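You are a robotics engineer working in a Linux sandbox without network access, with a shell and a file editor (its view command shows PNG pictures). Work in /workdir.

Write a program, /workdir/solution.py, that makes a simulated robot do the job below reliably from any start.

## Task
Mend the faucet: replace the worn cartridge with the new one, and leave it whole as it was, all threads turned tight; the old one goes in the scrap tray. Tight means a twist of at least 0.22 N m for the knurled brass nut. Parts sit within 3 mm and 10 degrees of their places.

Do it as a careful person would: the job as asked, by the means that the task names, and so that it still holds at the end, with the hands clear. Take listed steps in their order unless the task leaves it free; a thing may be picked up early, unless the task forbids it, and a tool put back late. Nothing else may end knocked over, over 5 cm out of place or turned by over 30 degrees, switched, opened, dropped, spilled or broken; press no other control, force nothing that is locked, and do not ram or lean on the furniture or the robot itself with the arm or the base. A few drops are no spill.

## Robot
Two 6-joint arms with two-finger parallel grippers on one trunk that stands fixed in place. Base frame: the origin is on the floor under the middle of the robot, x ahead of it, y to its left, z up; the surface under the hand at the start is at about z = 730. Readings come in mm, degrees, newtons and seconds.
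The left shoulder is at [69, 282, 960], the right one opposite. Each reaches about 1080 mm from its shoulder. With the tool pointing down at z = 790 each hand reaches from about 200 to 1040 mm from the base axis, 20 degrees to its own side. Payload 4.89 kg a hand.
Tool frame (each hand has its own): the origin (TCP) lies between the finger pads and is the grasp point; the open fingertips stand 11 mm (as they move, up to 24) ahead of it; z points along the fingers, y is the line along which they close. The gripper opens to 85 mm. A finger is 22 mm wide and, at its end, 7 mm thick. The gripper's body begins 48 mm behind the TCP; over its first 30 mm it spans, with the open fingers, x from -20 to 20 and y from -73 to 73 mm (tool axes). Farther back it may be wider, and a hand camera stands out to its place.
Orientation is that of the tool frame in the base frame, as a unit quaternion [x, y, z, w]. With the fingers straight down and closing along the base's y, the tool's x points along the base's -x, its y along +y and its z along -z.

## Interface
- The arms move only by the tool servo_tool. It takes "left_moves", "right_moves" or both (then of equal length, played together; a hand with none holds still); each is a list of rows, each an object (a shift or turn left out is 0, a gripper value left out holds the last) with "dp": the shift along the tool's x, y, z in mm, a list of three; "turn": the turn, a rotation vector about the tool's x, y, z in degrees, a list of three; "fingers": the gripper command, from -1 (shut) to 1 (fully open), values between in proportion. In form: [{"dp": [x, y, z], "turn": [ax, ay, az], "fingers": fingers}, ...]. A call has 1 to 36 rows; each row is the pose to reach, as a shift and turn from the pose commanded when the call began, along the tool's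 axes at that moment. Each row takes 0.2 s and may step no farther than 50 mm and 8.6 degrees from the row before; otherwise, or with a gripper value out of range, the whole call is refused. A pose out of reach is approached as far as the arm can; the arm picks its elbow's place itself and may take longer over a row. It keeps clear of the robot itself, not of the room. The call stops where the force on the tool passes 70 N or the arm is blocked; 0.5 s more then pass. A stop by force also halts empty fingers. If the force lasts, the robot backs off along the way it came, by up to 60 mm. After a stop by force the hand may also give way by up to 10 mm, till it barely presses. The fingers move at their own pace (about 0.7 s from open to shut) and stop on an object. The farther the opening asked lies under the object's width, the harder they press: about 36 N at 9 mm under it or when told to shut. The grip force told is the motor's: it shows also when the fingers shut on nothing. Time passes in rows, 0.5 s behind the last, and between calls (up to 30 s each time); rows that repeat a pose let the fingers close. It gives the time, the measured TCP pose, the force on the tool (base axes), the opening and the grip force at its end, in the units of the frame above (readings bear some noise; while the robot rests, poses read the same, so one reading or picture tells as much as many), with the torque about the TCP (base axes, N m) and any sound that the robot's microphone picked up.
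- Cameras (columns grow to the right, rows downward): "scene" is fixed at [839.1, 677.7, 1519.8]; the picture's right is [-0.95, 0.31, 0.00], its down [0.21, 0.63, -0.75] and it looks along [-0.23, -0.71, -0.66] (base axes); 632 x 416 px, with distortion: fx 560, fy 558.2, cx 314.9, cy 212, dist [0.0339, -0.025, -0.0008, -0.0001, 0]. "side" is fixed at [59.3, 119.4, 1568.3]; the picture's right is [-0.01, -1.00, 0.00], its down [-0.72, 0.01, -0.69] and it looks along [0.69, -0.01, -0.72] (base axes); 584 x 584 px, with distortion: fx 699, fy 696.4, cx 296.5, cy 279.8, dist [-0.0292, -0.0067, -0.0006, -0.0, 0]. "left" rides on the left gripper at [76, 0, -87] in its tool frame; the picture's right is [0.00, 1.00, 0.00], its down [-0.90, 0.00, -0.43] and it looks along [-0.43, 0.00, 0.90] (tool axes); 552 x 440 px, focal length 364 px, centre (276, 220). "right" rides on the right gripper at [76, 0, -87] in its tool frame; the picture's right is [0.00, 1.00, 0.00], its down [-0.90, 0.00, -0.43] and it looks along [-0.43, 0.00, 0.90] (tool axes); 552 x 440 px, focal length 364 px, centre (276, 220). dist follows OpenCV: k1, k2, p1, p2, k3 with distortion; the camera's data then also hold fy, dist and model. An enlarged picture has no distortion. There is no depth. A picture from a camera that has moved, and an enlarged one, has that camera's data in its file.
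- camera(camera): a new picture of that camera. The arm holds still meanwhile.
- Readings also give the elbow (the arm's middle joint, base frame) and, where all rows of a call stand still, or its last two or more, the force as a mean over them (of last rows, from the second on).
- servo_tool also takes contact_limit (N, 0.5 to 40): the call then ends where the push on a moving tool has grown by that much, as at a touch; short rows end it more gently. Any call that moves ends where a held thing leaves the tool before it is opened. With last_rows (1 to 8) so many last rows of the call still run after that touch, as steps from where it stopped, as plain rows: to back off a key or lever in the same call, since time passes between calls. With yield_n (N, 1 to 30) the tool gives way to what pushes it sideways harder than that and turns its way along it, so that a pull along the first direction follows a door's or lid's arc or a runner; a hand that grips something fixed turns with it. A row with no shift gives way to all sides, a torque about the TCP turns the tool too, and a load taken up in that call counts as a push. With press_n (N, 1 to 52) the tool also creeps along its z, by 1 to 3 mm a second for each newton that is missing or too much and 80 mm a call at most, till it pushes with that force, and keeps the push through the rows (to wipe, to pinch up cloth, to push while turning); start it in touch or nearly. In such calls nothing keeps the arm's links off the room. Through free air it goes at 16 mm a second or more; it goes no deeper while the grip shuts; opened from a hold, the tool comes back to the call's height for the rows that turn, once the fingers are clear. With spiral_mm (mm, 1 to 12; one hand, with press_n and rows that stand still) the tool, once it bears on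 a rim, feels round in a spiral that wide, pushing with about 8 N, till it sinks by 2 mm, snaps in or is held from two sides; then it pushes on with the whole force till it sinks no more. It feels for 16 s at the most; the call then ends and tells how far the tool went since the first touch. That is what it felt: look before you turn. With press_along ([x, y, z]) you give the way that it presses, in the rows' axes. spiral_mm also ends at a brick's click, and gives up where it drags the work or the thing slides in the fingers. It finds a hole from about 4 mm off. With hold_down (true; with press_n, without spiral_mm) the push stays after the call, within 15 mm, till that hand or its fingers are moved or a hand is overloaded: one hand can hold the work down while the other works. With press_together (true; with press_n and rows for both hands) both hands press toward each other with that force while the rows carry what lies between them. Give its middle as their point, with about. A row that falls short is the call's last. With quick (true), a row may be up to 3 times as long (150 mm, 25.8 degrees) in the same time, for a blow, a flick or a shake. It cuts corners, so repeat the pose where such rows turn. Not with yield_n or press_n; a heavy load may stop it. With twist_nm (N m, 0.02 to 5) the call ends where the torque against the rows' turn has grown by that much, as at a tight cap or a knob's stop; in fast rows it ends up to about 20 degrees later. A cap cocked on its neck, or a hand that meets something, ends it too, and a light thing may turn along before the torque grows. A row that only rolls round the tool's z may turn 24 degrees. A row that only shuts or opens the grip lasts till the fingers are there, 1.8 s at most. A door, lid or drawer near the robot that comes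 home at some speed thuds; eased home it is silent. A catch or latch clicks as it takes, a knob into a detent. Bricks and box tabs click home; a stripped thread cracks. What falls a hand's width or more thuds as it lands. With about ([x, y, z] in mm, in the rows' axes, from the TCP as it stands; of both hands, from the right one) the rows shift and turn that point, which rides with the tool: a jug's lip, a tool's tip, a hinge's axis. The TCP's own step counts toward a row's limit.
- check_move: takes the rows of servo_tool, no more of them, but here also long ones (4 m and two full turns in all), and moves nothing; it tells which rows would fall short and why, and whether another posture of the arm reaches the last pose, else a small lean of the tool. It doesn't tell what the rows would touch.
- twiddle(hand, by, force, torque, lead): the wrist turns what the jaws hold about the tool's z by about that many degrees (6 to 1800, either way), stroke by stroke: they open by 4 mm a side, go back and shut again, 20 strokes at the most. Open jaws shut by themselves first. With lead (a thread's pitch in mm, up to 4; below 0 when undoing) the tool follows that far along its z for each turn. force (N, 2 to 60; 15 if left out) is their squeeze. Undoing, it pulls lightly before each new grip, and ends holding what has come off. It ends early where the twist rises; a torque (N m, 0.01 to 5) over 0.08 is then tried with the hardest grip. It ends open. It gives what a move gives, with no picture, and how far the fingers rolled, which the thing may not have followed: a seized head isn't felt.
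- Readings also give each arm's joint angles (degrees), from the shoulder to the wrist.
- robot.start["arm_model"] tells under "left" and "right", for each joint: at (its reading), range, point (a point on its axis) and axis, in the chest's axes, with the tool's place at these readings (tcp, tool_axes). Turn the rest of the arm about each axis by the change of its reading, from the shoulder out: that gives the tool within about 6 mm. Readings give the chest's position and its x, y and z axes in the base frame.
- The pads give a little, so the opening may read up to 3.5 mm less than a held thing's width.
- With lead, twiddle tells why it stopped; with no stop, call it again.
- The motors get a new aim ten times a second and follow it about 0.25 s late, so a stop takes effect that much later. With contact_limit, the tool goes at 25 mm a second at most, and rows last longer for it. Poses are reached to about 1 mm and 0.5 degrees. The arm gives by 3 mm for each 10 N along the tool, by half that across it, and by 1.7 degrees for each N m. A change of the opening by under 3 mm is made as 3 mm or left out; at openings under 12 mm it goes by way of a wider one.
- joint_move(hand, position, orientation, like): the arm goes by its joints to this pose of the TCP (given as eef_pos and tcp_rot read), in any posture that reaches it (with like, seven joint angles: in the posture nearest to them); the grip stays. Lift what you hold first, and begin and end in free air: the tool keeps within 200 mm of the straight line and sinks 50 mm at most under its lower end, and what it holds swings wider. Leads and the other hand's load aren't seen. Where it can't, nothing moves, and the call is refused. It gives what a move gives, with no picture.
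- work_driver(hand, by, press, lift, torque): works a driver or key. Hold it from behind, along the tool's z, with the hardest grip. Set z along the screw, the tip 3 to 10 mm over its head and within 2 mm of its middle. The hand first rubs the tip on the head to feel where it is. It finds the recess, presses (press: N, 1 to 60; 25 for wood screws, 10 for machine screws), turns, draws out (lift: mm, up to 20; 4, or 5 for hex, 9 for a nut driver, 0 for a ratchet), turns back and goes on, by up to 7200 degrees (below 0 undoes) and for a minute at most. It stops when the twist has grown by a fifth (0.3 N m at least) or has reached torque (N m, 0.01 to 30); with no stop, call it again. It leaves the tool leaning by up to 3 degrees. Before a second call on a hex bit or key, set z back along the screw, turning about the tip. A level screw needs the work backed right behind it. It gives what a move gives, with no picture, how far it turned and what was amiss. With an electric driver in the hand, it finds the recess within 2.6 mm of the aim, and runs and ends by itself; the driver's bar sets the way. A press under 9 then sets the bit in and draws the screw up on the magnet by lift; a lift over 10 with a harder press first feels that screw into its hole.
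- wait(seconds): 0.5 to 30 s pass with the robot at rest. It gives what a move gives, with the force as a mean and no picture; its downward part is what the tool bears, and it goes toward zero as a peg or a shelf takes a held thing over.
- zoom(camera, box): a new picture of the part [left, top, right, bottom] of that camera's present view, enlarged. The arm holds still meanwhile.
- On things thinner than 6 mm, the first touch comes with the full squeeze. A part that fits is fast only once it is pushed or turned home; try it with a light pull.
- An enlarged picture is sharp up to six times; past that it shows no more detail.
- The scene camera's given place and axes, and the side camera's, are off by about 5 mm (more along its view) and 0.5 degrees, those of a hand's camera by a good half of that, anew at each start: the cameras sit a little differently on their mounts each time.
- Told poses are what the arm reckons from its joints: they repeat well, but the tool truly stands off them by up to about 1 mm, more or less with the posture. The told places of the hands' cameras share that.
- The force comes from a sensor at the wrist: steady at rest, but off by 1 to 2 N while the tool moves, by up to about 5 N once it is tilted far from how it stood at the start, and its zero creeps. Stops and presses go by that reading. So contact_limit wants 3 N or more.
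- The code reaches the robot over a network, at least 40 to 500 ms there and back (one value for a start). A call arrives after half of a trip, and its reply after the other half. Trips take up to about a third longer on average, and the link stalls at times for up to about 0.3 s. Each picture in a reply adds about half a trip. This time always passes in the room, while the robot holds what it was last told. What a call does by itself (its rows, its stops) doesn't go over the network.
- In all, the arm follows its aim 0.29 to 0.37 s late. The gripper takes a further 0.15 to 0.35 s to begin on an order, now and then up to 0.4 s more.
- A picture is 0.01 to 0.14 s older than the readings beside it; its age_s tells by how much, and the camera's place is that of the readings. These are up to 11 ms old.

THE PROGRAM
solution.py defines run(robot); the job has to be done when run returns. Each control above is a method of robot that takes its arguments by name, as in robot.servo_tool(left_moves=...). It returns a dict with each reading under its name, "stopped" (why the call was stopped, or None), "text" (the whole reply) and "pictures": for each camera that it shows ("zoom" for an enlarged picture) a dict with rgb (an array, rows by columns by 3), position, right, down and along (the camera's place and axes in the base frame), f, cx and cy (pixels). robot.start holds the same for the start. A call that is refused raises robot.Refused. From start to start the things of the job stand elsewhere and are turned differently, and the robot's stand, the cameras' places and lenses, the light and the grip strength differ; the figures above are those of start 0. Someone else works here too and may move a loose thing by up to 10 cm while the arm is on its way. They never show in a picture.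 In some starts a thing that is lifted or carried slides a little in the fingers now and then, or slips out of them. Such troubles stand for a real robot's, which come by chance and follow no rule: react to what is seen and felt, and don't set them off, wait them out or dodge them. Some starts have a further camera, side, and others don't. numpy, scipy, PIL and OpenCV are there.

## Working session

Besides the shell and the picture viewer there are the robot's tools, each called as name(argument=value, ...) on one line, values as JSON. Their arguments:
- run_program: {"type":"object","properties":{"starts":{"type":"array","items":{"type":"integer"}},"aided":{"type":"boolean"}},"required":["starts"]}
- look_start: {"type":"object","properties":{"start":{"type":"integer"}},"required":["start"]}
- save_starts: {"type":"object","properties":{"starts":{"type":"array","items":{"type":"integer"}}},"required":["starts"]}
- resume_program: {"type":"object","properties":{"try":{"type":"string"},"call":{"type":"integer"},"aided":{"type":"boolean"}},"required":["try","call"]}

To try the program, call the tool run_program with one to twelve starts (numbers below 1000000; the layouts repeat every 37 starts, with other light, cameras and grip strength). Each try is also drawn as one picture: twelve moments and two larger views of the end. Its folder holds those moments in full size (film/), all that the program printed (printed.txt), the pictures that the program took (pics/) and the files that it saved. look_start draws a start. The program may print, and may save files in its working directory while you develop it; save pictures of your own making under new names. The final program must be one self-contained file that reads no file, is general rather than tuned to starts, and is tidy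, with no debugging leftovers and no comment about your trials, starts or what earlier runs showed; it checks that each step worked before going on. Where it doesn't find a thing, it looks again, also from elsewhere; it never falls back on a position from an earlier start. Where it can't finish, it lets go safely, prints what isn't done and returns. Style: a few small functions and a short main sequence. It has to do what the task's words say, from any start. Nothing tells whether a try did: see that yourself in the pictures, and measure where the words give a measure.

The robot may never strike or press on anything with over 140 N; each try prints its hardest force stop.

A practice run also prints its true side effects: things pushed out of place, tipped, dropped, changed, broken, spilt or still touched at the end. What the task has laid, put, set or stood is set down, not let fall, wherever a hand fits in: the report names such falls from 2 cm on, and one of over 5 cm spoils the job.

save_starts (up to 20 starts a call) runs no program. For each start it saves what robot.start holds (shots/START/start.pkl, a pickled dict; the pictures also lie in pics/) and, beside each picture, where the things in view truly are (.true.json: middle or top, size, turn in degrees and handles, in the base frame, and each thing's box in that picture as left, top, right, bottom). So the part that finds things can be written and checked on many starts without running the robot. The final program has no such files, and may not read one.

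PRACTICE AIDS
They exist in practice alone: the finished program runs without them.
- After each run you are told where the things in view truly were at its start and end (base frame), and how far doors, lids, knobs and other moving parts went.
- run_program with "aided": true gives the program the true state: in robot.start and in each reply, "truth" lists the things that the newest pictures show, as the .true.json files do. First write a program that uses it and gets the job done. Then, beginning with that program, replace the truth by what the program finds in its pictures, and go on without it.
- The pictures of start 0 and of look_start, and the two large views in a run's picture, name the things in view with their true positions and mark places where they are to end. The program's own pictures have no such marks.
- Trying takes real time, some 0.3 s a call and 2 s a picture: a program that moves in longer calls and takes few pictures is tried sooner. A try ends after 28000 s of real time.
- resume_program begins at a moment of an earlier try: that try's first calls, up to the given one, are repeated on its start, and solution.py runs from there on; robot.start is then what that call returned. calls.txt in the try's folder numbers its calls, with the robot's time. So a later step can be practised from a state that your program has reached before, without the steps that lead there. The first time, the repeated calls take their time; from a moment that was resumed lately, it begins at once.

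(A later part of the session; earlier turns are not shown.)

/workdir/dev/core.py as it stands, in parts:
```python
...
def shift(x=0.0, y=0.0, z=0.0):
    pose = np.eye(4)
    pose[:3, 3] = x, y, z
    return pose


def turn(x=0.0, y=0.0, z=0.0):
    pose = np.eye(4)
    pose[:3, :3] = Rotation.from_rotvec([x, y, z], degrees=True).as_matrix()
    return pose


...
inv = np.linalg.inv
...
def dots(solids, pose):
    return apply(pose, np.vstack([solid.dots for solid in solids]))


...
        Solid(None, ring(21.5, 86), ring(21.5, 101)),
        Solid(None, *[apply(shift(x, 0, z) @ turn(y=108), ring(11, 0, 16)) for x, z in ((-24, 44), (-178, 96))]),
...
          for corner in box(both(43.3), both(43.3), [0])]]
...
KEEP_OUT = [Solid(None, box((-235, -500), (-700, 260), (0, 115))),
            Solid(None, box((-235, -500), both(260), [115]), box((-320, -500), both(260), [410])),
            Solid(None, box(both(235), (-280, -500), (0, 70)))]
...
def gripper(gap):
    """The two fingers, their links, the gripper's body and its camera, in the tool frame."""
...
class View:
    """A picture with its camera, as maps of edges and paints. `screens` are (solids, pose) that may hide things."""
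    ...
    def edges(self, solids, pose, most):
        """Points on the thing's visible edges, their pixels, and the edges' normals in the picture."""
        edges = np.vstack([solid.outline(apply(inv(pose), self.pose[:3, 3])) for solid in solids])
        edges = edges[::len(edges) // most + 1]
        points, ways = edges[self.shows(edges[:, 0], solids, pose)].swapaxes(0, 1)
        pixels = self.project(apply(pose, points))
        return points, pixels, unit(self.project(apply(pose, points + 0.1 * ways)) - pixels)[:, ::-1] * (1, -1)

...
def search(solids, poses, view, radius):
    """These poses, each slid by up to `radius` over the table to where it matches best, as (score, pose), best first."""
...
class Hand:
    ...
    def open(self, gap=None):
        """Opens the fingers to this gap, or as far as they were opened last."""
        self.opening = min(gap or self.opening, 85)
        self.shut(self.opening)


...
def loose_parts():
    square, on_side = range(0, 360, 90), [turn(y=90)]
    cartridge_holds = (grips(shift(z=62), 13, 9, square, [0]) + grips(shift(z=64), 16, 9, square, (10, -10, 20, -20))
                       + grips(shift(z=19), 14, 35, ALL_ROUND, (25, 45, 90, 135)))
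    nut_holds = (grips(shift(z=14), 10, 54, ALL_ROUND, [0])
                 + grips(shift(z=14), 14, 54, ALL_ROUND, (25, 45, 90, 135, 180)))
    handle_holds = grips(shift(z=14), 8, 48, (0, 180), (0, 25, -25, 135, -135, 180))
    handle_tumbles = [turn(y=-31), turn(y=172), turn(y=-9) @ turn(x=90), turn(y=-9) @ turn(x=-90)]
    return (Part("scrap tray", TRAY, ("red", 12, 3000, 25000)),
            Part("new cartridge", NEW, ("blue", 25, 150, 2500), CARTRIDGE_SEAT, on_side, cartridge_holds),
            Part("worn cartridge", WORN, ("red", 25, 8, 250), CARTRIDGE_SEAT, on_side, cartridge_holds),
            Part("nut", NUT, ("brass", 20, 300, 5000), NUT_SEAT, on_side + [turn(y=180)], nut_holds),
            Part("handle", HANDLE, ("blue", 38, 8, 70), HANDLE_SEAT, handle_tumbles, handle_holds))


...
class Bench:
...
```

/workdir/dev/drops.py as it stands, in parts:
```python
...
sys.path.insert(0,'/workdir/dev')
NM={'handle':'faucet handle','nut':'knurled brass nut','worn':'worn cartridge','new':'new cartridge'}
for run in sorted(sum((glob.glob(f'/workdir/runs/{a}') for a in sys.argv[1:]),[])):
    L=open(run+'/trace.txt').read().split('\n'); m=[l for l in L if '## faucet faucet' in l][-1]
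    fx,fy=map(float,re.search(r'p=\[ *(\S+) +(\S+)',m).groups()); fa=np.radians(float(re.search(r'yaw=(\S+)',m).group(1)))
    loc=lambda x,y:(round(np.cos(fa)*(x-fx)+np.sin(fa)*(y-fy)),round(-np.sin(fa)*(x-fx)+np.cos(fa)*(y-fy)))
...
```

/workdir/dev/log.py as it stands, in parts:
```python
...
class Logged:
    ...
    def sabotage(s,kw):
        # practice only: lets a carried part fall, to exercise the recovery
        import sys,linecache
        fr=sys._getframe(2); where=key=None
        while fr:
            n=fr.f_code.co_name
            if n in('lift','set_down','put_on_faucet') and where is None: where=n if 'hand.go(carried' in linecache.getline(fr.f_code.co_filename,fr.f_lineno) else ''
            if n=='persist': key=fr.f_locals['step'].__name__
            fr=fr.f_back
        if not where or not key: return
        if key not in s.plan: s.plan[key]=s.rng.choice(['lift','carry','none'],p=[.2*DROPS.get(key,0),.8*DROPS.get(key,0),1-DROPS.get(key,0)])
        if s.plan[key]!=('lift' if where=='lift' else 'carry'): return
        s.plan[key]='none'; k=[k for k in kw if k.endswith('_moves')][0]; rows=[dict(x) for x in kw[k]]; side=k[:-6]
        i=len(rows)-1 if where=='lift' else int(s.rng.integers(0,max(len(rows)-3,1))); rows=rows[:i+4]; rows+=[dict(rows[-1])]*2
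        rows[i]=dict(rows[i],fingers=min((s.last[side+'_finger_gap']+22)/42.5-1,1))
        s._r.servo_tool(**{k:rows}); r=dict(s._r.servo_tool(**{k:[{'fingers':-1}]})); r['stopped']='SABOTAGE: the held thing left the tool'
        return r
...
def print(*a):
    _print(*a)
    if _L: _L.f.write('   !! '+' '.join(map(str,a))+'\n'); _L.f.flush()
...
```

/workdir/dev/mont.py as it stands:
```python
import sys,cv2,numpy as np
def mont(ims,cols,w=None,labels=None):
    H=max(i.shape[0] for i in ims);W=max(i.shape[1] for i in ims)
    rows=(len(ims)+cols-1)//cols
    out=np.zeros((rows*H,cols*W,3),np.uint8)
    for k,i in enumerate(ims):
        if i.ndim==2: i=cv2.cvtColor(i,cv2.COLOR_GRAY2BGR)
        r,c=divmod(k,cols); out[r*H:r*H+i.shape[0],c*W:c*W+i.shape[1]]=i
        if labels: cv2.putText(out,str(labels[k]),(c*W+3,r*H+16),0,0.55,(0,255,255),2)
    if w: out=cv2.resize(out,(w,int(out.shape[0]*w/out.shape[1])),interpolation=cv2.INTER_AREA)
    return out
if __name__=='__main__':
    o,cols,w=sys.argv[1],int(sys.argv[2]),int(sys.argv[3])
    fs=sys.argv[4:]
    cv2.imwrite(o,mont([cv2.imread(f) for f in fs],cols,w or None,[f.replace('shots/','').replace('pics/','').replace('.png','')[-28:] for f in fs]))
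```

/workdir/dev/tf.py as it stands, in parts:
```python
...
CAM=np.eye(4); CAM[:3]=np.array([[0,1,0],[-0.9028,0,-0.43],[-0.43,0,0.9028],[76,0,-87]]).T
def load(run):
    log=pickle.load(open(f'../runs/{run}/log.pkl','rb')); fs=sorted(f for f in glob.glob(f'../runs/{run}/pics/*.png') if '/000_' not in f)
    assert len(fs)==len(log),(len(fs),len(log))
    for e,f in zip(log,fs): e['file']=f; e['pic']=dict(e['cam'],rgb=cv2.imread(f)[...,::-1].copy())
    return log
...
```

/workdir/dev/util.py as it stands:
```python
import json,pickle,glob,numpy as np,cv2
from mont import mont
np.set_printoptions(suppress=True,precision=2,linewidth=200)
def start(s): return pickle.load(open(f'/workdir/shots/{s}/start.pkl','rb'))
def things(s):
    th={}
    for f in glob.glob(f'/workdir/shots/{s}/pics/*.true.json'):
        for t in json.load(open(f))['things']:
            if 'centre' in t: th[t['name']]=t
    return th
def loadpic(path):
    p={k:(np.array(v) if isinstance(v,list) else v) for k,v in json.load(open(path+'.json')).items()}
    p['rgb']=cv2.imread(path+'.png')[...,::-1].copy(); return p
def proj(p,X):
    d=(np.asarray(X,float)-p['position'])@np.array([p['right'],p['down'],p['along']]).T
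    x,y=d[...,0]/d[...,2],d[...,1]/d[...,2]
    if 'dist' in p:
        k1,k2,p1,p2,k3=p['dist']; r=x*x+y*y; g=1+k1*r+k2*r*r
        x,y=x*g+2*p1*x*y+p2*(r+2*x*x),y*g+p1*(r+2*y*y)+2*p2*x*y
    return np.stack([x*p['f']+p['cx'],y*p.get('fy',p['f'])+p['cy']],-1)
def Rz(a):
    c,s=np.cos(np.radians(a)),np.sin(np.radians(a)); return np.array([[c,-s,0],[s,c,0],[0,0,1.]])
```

View /workdir/runs/015_start17/film.png

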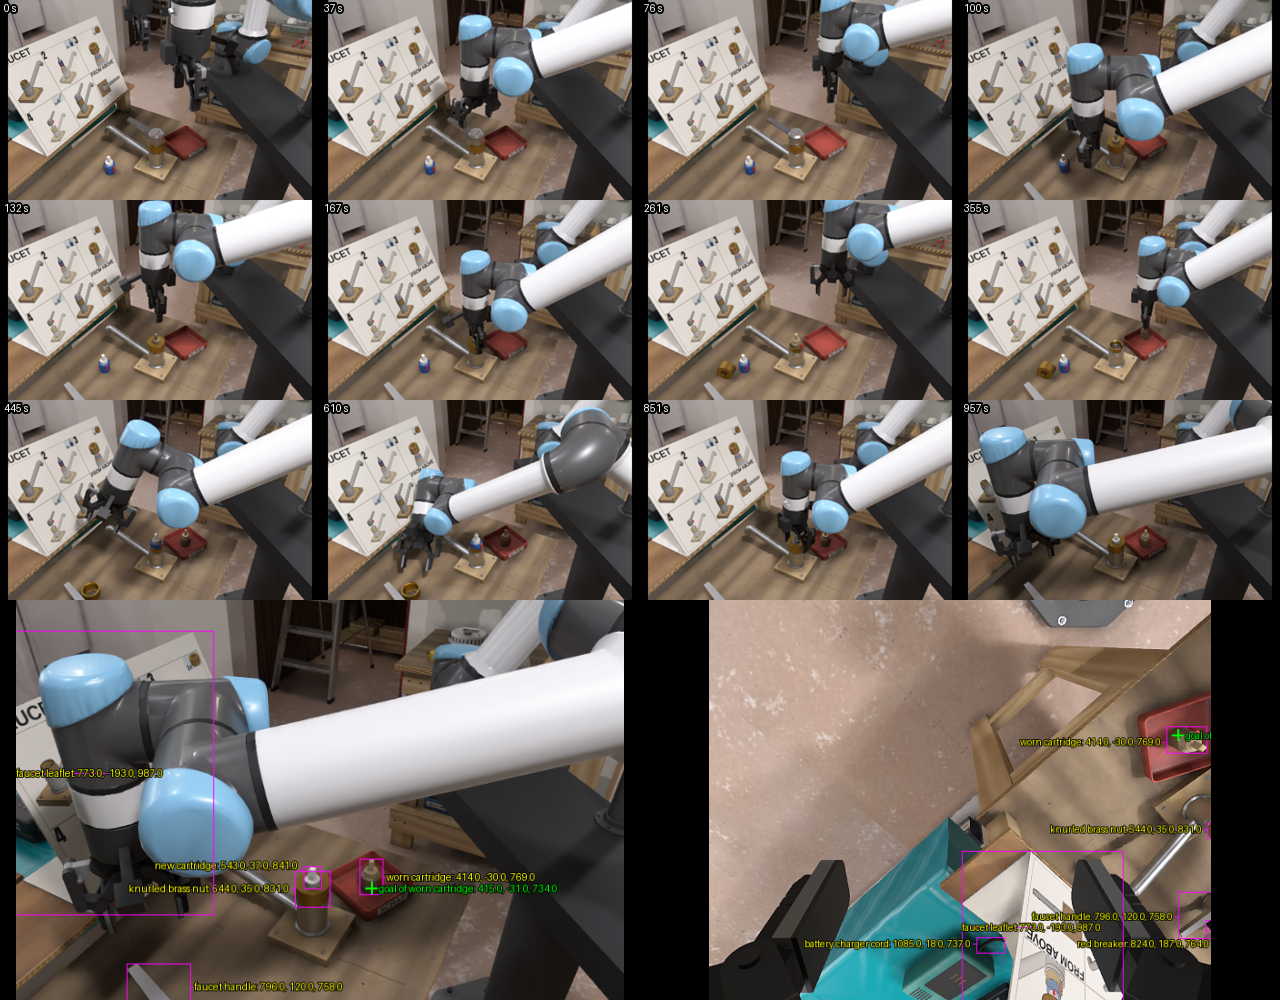

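```bash
cd /workdir/dev && cat > rp.py <<'E'
# replay helpers: pictures of a run as Views, with the mount and faucet that the run measured
import re,glob,pickle,time
from util import *
from core import *
from tf import load,CAM
NM={'handle':'faucet handle','nut':'knurled brass nut','worn':'worn cartridge','new':'new cartridge','tray':'scrap tray'}
class R: pass
class Run:
    def __init__(s,run):
        s.name=run; s.log=load(run); s.lines=open(f'../runs/{run}/trace.txt').read().split('\n')
        m=[l for l in s.lines if '## faucet faucet' in l][-1]; g=lambda k:np.array(re.search(k+r'=\[(.*?)\]',m).group(1).split(),float)
        s.F=shift(*g(' p'))@turn(z=float(re.search(r'yaw=(\S+)',m).group(1))); s.M=shift(*g(' d'))@turn(*g(' r'))
        s.by={e['n']:e for e in s.log}; T={}
        for e in s.log:
            T={**T,**{t['name']:t for t in e['truth'] or [] if 'centre' in t}}; e['T']=T
        r=R(); r.start=start(0); s.b=Bench(r); s.b.faucet=s.F
    def view(s,n,nm=None):
        e=s.by[n]; side=e['kw']['camera']; v=View(e['pic'],s.M); tool=v.pose@inv(s.M)@inv(CAM)
        v.screens=[(KEEP_OUT,s.F),(BODY,s.F),(gripper(round(e['told'][side+'_finger_gap']))[:4],tool)]
        for k in ('worn','new','nut','handle','tray'):
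            t=e['T'].get(NM[k]); p=getattr(s.b,k)
            if k!=nm and t and t['tilt']<3:
                Rz_=turn(z=t['yaw']-90); d=dots(p.solids,np.eye(4)); c=(d.max(0)+d.min(0))/2
                v.screens.append((p.solids,shift(*t['centre'])@Rz_@shift(*-c)))
        return v
    def draw(s,n,v,items=()):
        im=s.by[n]['pic']['rgb'][...,::-1].copy()
        for solids,pose in items:
            for u in v.edges(solids,pose,1500)[1]: cv2.circle(im,(int(round(u[0])),int(round(u[1]))),0,(0,255,0),-1)
        cv2.putText(im,f'{s.name} {n}',(5,20),0,.6,(255,255,255),2); return im
    def pairs(s):
        # (part, picture numbers, first guess) of each close look
        out=[]; guess=None; ns=[]
        for l in s.lines:
            g=re.search(r'## (sighted|find) (\w+)\D*([-\d.]+)(?: p=\[(.*?)\])?',l)
            if g and g.group(1)=='sighted': ns=[]; guess=g.group(4)
            elif g and ns: out.append(({'scrap':'tray'}.get(g.group(2),g.group(2)),ns,float(g.group(3))))
            elif ' PIC ' in l: ns=ns+[int(l.split()[0])]
        return out
E
python3 - <<'E'
from rp import *
ims=[]
for run,nm,lo,k in (('015_start14','nut',251,0),('015_start3','nut',196,0),('015_start3','nut',215,0),('015_start5','worn',141,0),('015_start5','nut',103,0),('015_start16','nut',200,0)):
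    r=Run(run); p=[p for p in r.pairs() if p[0]==nm and p[1][0]>lo][k]; print(run,p,r.by[p[1][0]]['T'][NM[nm]]['centre'])
    ims+=[r.draw(n,None) for n in p[1]]
cv2.imwrite('m1.png',cv2.resize(mont(ims,4),None,fx=.68,fy=.68,interpolation=cv2.INTER_AREA))
E
```

```text
015_start14 ('nut', [257, 260], 0.62) [724.0, 141.0, 756.0]
015_start3 ('nut', [202, 205], 0.59) [505.0, 100.0, 744.0]
015_start3 ('nut', [225, 227], 0.35) [503.0, 102.0, 757.0]
015_start5 ('worn', [147, 150], 0.59) [759.0, -27.0, 851.0]
015_start5 ('nut', [109, 113], 0.52) [764.0, -10.0, 841.0]
015_start16 ('nut', [260, 263], 0.41) [646.0, 110.0, 744.0]
```

View /workdir/dev/m1.png

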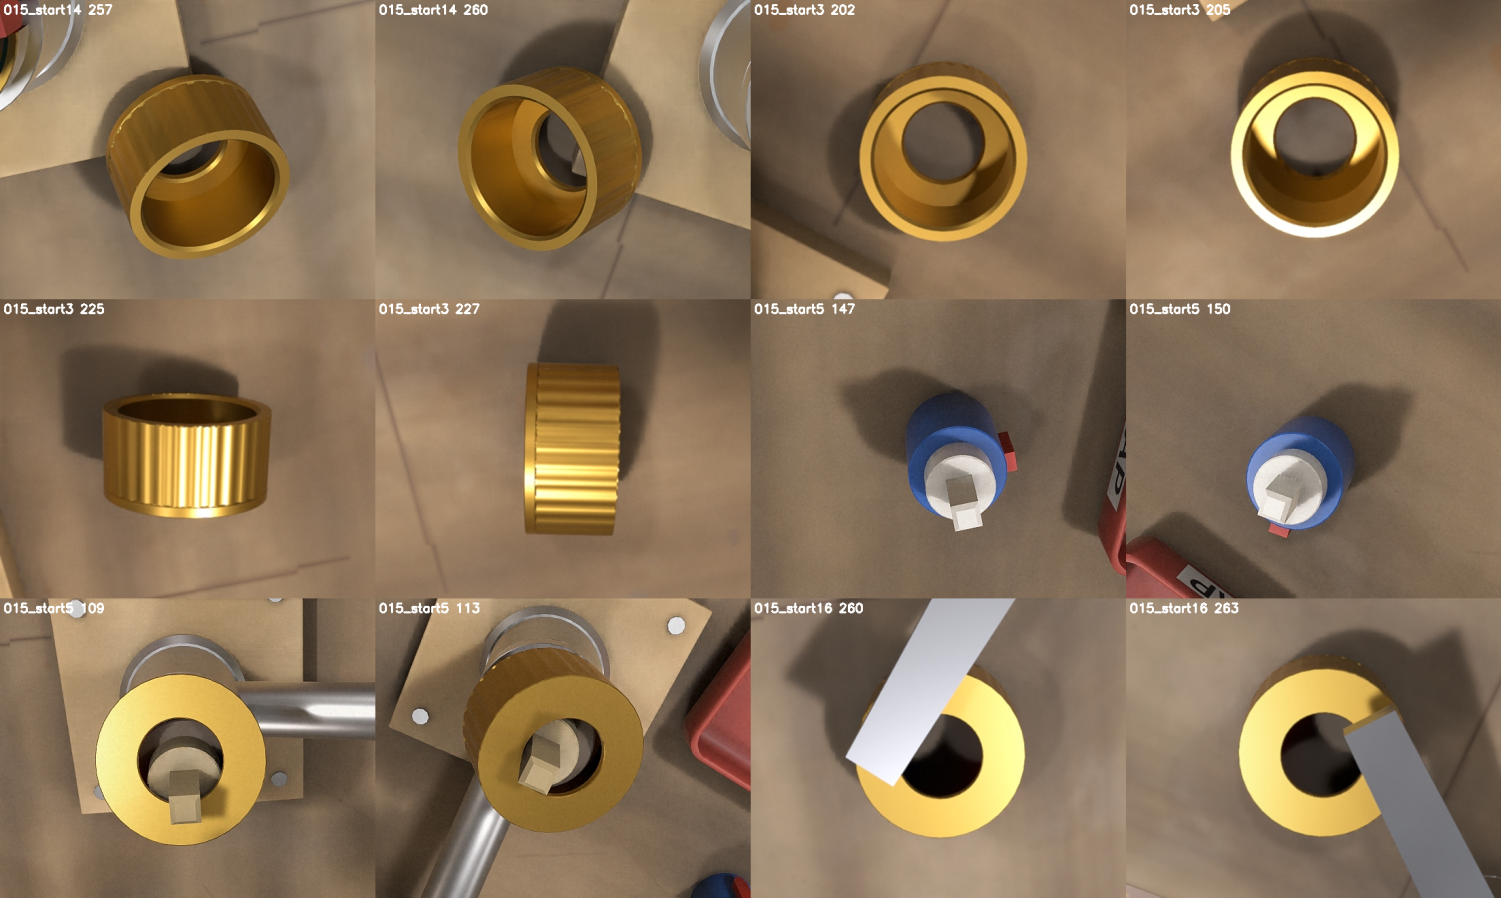

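```bash
cd /workdir && ls -la . src dev && wc -l src/*.py && cat dev/build.sh && cat src/a_geometry.py src/b1_solid.py src/b2_parts.py
```

```text
.:
total 92
drwxr-xr-x  9 agent agent  4096 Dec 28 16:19 .
drwxr-xr-x 22 root  root   4096 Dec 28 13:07 ..
drwxr-xr-x  2 agent agent  4096 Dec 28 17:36 dev
drwxr-xr-x  3 agent agent  4096 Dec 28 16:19 old
drwxr-xr-x  2 agent agent  4096 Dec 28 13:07 pics
drwxr-xr-x 36 agent agent  4096 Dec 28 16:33 runs
drwxr-xr-x 38 agent agent  4096 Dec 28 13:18 shots
-rw-r--r--  1 agent agent 54644 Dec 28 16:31 solution.py
drwxr-xr-x  2 agent agent  4096 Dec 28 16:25 src
drwxr-xr-x  3 agent agent  4096 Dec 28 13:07 start0

dev:
total 6420
drwxr-xr-x 2 agent agent    4096 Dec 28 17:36 .
drwxr-xr-x 9 agent agent    4096 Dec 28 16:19 ..
-rwxr-xr-x 1 agent agent     324 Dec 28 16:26 build.sh
-rw-r--r-- 1 agent agent    1785 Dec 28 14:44 colours.py
-rw-r--r-- 1 agent agent   50010 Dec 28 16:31 core.py
-rw-r--r-- 1 agent agent    1649 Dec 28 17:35 drops.py
-rw-r--r-- 1 agent agent     828 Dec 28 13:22 e1.py
-rw-r--r-- 1 agent agent    1387 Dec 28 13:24 e2.py
-rw-r--r-- 1 agent agent    1095 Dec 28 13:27 e3.py
-rw-r--r-- 1 agent agent    1241 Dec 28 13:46 e4.py
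-rw-r--r-- 1 agent agent    1803 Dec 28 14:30 e5.py
-rw-r--r-- 1 agent agent     670 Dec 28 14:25 e6.py
-rw-r--r-- 1 agent agent    2040 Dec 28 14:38 e7.py
-rw-r--r-- 1 agent agent    2370 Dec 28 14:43 fitdim.py
-rw-r--r-- 1 agent agent    3608 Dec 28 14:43 fitdim2.py
-rw-r--r-- 1 agent agent     738 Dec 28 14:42 grip.py
-rw-r--r-- 1 agent agent    3076 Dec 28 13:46 lib0.py
-rw-r--r-- 1 agent agent    4581 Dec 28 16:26 log.py
-rw-r--r-- 1 agent agent 1628852 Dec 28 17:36 m1.png
-rw-r--r-- 1 agent agent 4756977 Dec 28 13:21 m2.png
-rw-r--r-- 1 agent agent     825 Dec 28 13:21 mont.py
-rw-r--r-- 1 agent agent    1019 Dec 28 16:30 o1.txt
-rw-r--r-- 1 agent agent    1254 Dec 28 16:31 o2.txt
-rw-r--r-- 1 agent agent     969 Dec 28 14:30 rect.py
-rw-r--r-- 1 agent agent    2273 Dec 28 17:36 rp.py
-rw-r--r-- 1 agent agent     758 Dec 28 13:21 summ.py
-rw-r--r-- 1 agent agent    1189 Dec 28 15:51 t5.py
-rw-r--r-- 1 agent agent    1998 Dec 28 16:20 tf.py
-rw-r--r-- 1 agent agent    2122 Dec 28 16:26 tp.py
-rw-r--r-- 1 agent agent    1275 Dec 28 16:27 tq.py
-rw-r--r-- 1 agent agent    1161 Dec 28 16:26 tr.py
-rw-r--r-- 1 agent agent    1448 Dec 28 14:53 tv1.py
-rw-r--r-- 1 agent agent    1671 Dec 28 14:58 tv2.py
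-rw-r--r-- 1 agent agent    1054 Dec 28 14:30 util.py

src:
total 72
drwxr-xr-x 2 agent agent  4096 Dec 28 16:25 .
drwxr-xr-x 9 agent agent  4096 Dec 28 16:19 ..
-rw-r--r-- 1 agent agent  1522 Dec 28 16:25 a_geometry.py
-rw-r--r-- 1 agent agent  3223 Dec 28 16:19 b1_solid.py
-rw-r--r-- 1 agent agent  2863 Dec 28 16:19 b2_parts.py
-rw-r--r-- 1 agent agent  8557 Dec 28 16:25 b3_vision.py
-rw-r--r-- 1 agent agent  5291 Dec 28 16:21 c_hand.py
-rw-r--r-- 1 agent agent 15432 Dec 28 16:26 d_bench.py
-rw-r--r-- 1 agent agent 13102 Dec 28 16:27 e_moves.py
   72 src/a_geometry.py
   72 src/b1_solid.py
   53 src/b2_parts.py
  167 src/b3_vision.py
  114 src/c_hand.py
  287 src/d_bench.py
  329 src/e_moves.py
 1094 total
#!/bin/bash
cd /workdir
cat src/a_geometry.py src/b1_solid.py src/b2_parts.py src/b3_vision.py src/c_hand.py src/d_bench.py src/e_moves.py > dev/core.py
(cat dev/core.py; echo; echo "DROPS=${1:-None}"; cat dev/log.py) > solution.py
echo "note=lambda *a:None" >> dev/core.py
python3 -c "import solution" && wc -l solution.py
from collections import namedtuple
from functools import cache, partial
from itertools import islice

import cv2
import numpy as np
from scipy.optimize import least_squares
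from scipy.spatial import ConvexHull
from scipy.spatial.transform import Rotation


class Trouble(Exception):
    """A step that could not be done."""


# ---------------------------------------------------------------- poses (4 x 4 matrices, mm and degrees)

def shift(x=0.0, y=0.0, z=0.0):
    pose = np.eye(4)
    pose[:3, 3] = x, y, z
    return pose


def turn(x=0.0, y=0.0, z=0.0):
    pose = np.eye(4)
    pose[:3, :3] = Rotation.from_rotvec([x, y, z], degrees=True).as_matrix()
    return pose


def apply(pose, points):
    return np.asarray(points, float) @ pose[:3, :3].T + pose[:3, 3]


def rotvec(pose):
    return Rotation.from_matrix(pose[:3, :3]).as_rotvec(degrees=True)


def unit(v):
    return v / (np.linalg.norm(v, axis=-1, keepdims=True) + 1e-12)


def bearing(v):
    return np.degrees(np.arctan2(v[1], v[0]))


def tilt(pose):
    return np.degrees(np.arccos(np.clip(pose[2, 2], -1, 1)))


def wrap(angle):
    return (angle + 180) % 360 - 180


def apart(a, b):
    """The level distance between two poses."""
    return np.linalg.norm((a - b)[:2, 3])


def at_height(pose, z):
    return shift(z=z - pose[2, 3]) @ pose


def best(scored):
    return max(scored, key=lambda item: item[0], default=(0, None))


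def ranked(scored):
    return sorted(scored, key=lambda item: -item[0])


inv = np.linalg.inv
DOWN = turn(x=180)


# ---------------------------------------------------------------- shapes

class Solid:
    """A convex piece of a thing, with points along its edges and over its faces."""

    def __init__(self, paint, *corners):
        corners = np.vstack(corners).astype(float)
        hull = ConvexHull(corners)
        self.paint, self.corners = paint, corners
        self.planes = np.unique(hull.equations.round(5), axis=0)
        normals, edges = hull.equations[:, :3], []
        for face, others in enumerate(hull.neighbors):
            for k, other in enumerate(others):
                if face < other and normals[face] @ normals[other] < 0.9999:
                    a, b = corners[np.delete(hull.simplices[face], k)]
                    count = int(np.linalg.norm(b - a) / 1.5) + 1
                    edges += [(a + (b - a) * (i + 0.5) / count, unit(b - a), normals[face], normals[other])
                              for i in range(count)]
        self.edges = np.array(edges)
        triangles = corners[hull.simplices]
        areas = np.linalg.norm(np.cross(*(triangles[:, 1:] - triangles[:, :1]).swapaxes(0, 1)), axis=1)
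        chance = np.random.default_rng(0)
        faces = chance.choice(len(areas), 120, p=areas / areas.sum())
        self.skin = np.einsum("nk,nkd->nd", chance.dirichlet([1, 1, 1], len(faces)), triangles[faces])
        self.dots = np.vstack([corners[::len(corners) // 40 + 1], self.skin[::3]])

    def hides(self, points, eye):
        """Which points lie behind this solid, seen from the eye."""
        rays = eye - points
        height = (points + 0.3 * unit(rays)) @ self.planes[:, :3].T + self.planes[:, 3] + 0.01
        rate = rays @ self.planes[:, :3].T + 1e-9
        enter = np.where(rate < 0, -height / rate, 0).max(axis=1)
        leave = np.where(rate > 0, -height / rate, 1).min(axis=1)
        return np.maximum(enter, 0) < leave

    def outline(self, eye):
        """Points and directions of the creases and contours that face the eye."""
        point, _, one, two = self.edges.swapaxes(0, 1)
        facing = [np.sum(normal * (eye - point), axis=1) > 0 for normal in (one, two)]
        crease = np.sum(one * two, axis=1) < 0.9
        return self.edges[(facing[0] != facing[1]) | (crease & facing[0]), :2]


def ring(radius, z, count=48):
    angles = np.linspace(0, 2 * np.pi, count, endpoint=False)
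    return np.c_[radius * np.cos(angles), radius * np.sin(angles), np.full(count, z)]


def box(xs, ys, zs):
    return np.array([(x, y, z) for x in xs for y in ys for z in zs], float)


def both(half):
    return -half, half


def dots(solids, pose):
    return apply(pose, np.vstack([solid.dots for solid in solids]))


def distance(points, solids, pose):
    """Roughly how far each point is from the thing; below zero inside it."""
    local = apply(inv(pose), points)
    return np.min([(local @ solid.planes[:, :3].T + solid.planes[:, 3]).max(axis=1) for solid in solids], axis=0)


def clearance(thing, others):
    """Roughly the gap between a thing and the nearest of the others, each given as (solids, pose)."""
    return min((distance(dots(*a), *b).min() for other in others for a, b in ((thing, other), (other, thing))),
               default=np.inf)


# ---------------------------------------------------------------- the things, each with its origin under its middle
# z is up; x points to the faucet's front, where the slot for the cartridge's key is.

TABLE, PLATE = 730, 18.5
CARTRIDGE_SEAT, NUT_SEAT, HANDLE_SEAT, HUB_HEIGHT = 76, 87, 116.4, 37.7


def cartridge(body, stem):
    return [Solid(body, ring(16, 0), ring(17.5, 1.5), ring(17.5, 36)),
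            Solid(stem, ring(12, 36), ring(12, 48)),
            Solid(stem, box(both(4.5), both(4.5), (48, 69))),
            Solid("red", box((17, 20.5), both(3.5), (14, 35)), [(17, 0, 10), (20.5, 0, 10)])]


NEW, WORN = cartridge("blue", "pale"), cartridge("drab", None)
NUT = [Solid("brass", ring(27, 0), ring(27, 28.5)),
       Solid(None, ring(13.5, 28.5), ring(13.5, 28.6)), Solid(None, ring(21.5, -0.1), ring(21.5, 0))]
HANDLE = [Solid(None, ring(24, 0), ring(24, 32.6), ring(19, 37.7)),
          Solid("pale", box([-20], both(11), (24.3, 33.2)), box([-100], both(8), (45.6, 54.5))),
          Solid("blue", box((5.5, 10.5), (2.5, 7.5), (37.7, 37.8))),
          Solid("red", box((5.5, 10.5), (-7.5, -2.5), (37.7, 37.8)))]
BODY = [Solid(None, box(both(54.8), both(54.8), (0, PLATE))),
        Solid(None, ring(24.8, PLATE), ring(24.8, 86)),
        Solid(None, ring(21.5, 86), ring(21.5, 101)),
        Solid(None, *[apply(shift(x, 0, z) @ turn(y=108), ring(11, 0, 16)) for x, z in ((-24, 44), (-178, 96))]),
        *[Solid("pale", ring(3.5, PLATE, 16) + corner, ring(3.5, PLATE + 1, 16) + corner)
          for corner in box(both(43.3), both(43.3), [0])]]
TRAY = [Solid("red", box(both(55), both(55), (0, 4))),
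        *[Solid("red", apply(turn(z=a), box((55, 57), both(52), [0])), apply(turn(z=a), box((57, 60), both(55), [30])))
          for a in (0, 90, 180, 270)]]
KEEP_OUT = [Solid(None, box((-235, -500), (-700, 260), (0, 115))),
            Solid(None, box((-235, -500), both(260), [115]), box((-320, -500), both(260), [410])),
            Solid(None, box(both(235), (-280, -500), (0, 70)))]


def raised(solids, z):
    return [Solid(solid.paint, solid.corners + (0, 0, z)) for solid in solids]


FAUCET = BODY + raised(NUT, NUT_SEAT) + raised(HANDLE, HANDLE_SEAT)


@cache
def gripper(gap):
    """The two fingers, their links, the gripper's body and its camera, in the tool frame."""
    tip, half = np.interp(gap, (10, 54, 85), (24, 19.5, 11)), gap / 2
    finger = np.vstack([box(both(11), (half, half + 8), [tip]), box(both(11), (half, half + 18), [tip - 38])])
    link = np.vstack([box(both(14), (half + 2, half + 30), [tip - 38]), box(both(20), (12, 62 + gap / 8), [-70])])
    return [*[Solid(None, piece * (1, side, 1)) for piece in (finger, link) for side in (1, -1)],
            Solid(None, box(both(20), both(40), [-48]), ring(40, -90, 12), ring(40, -200, 12)),
            Solid(None, box((-55, 97), both(16), (-82, -115)))]
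```

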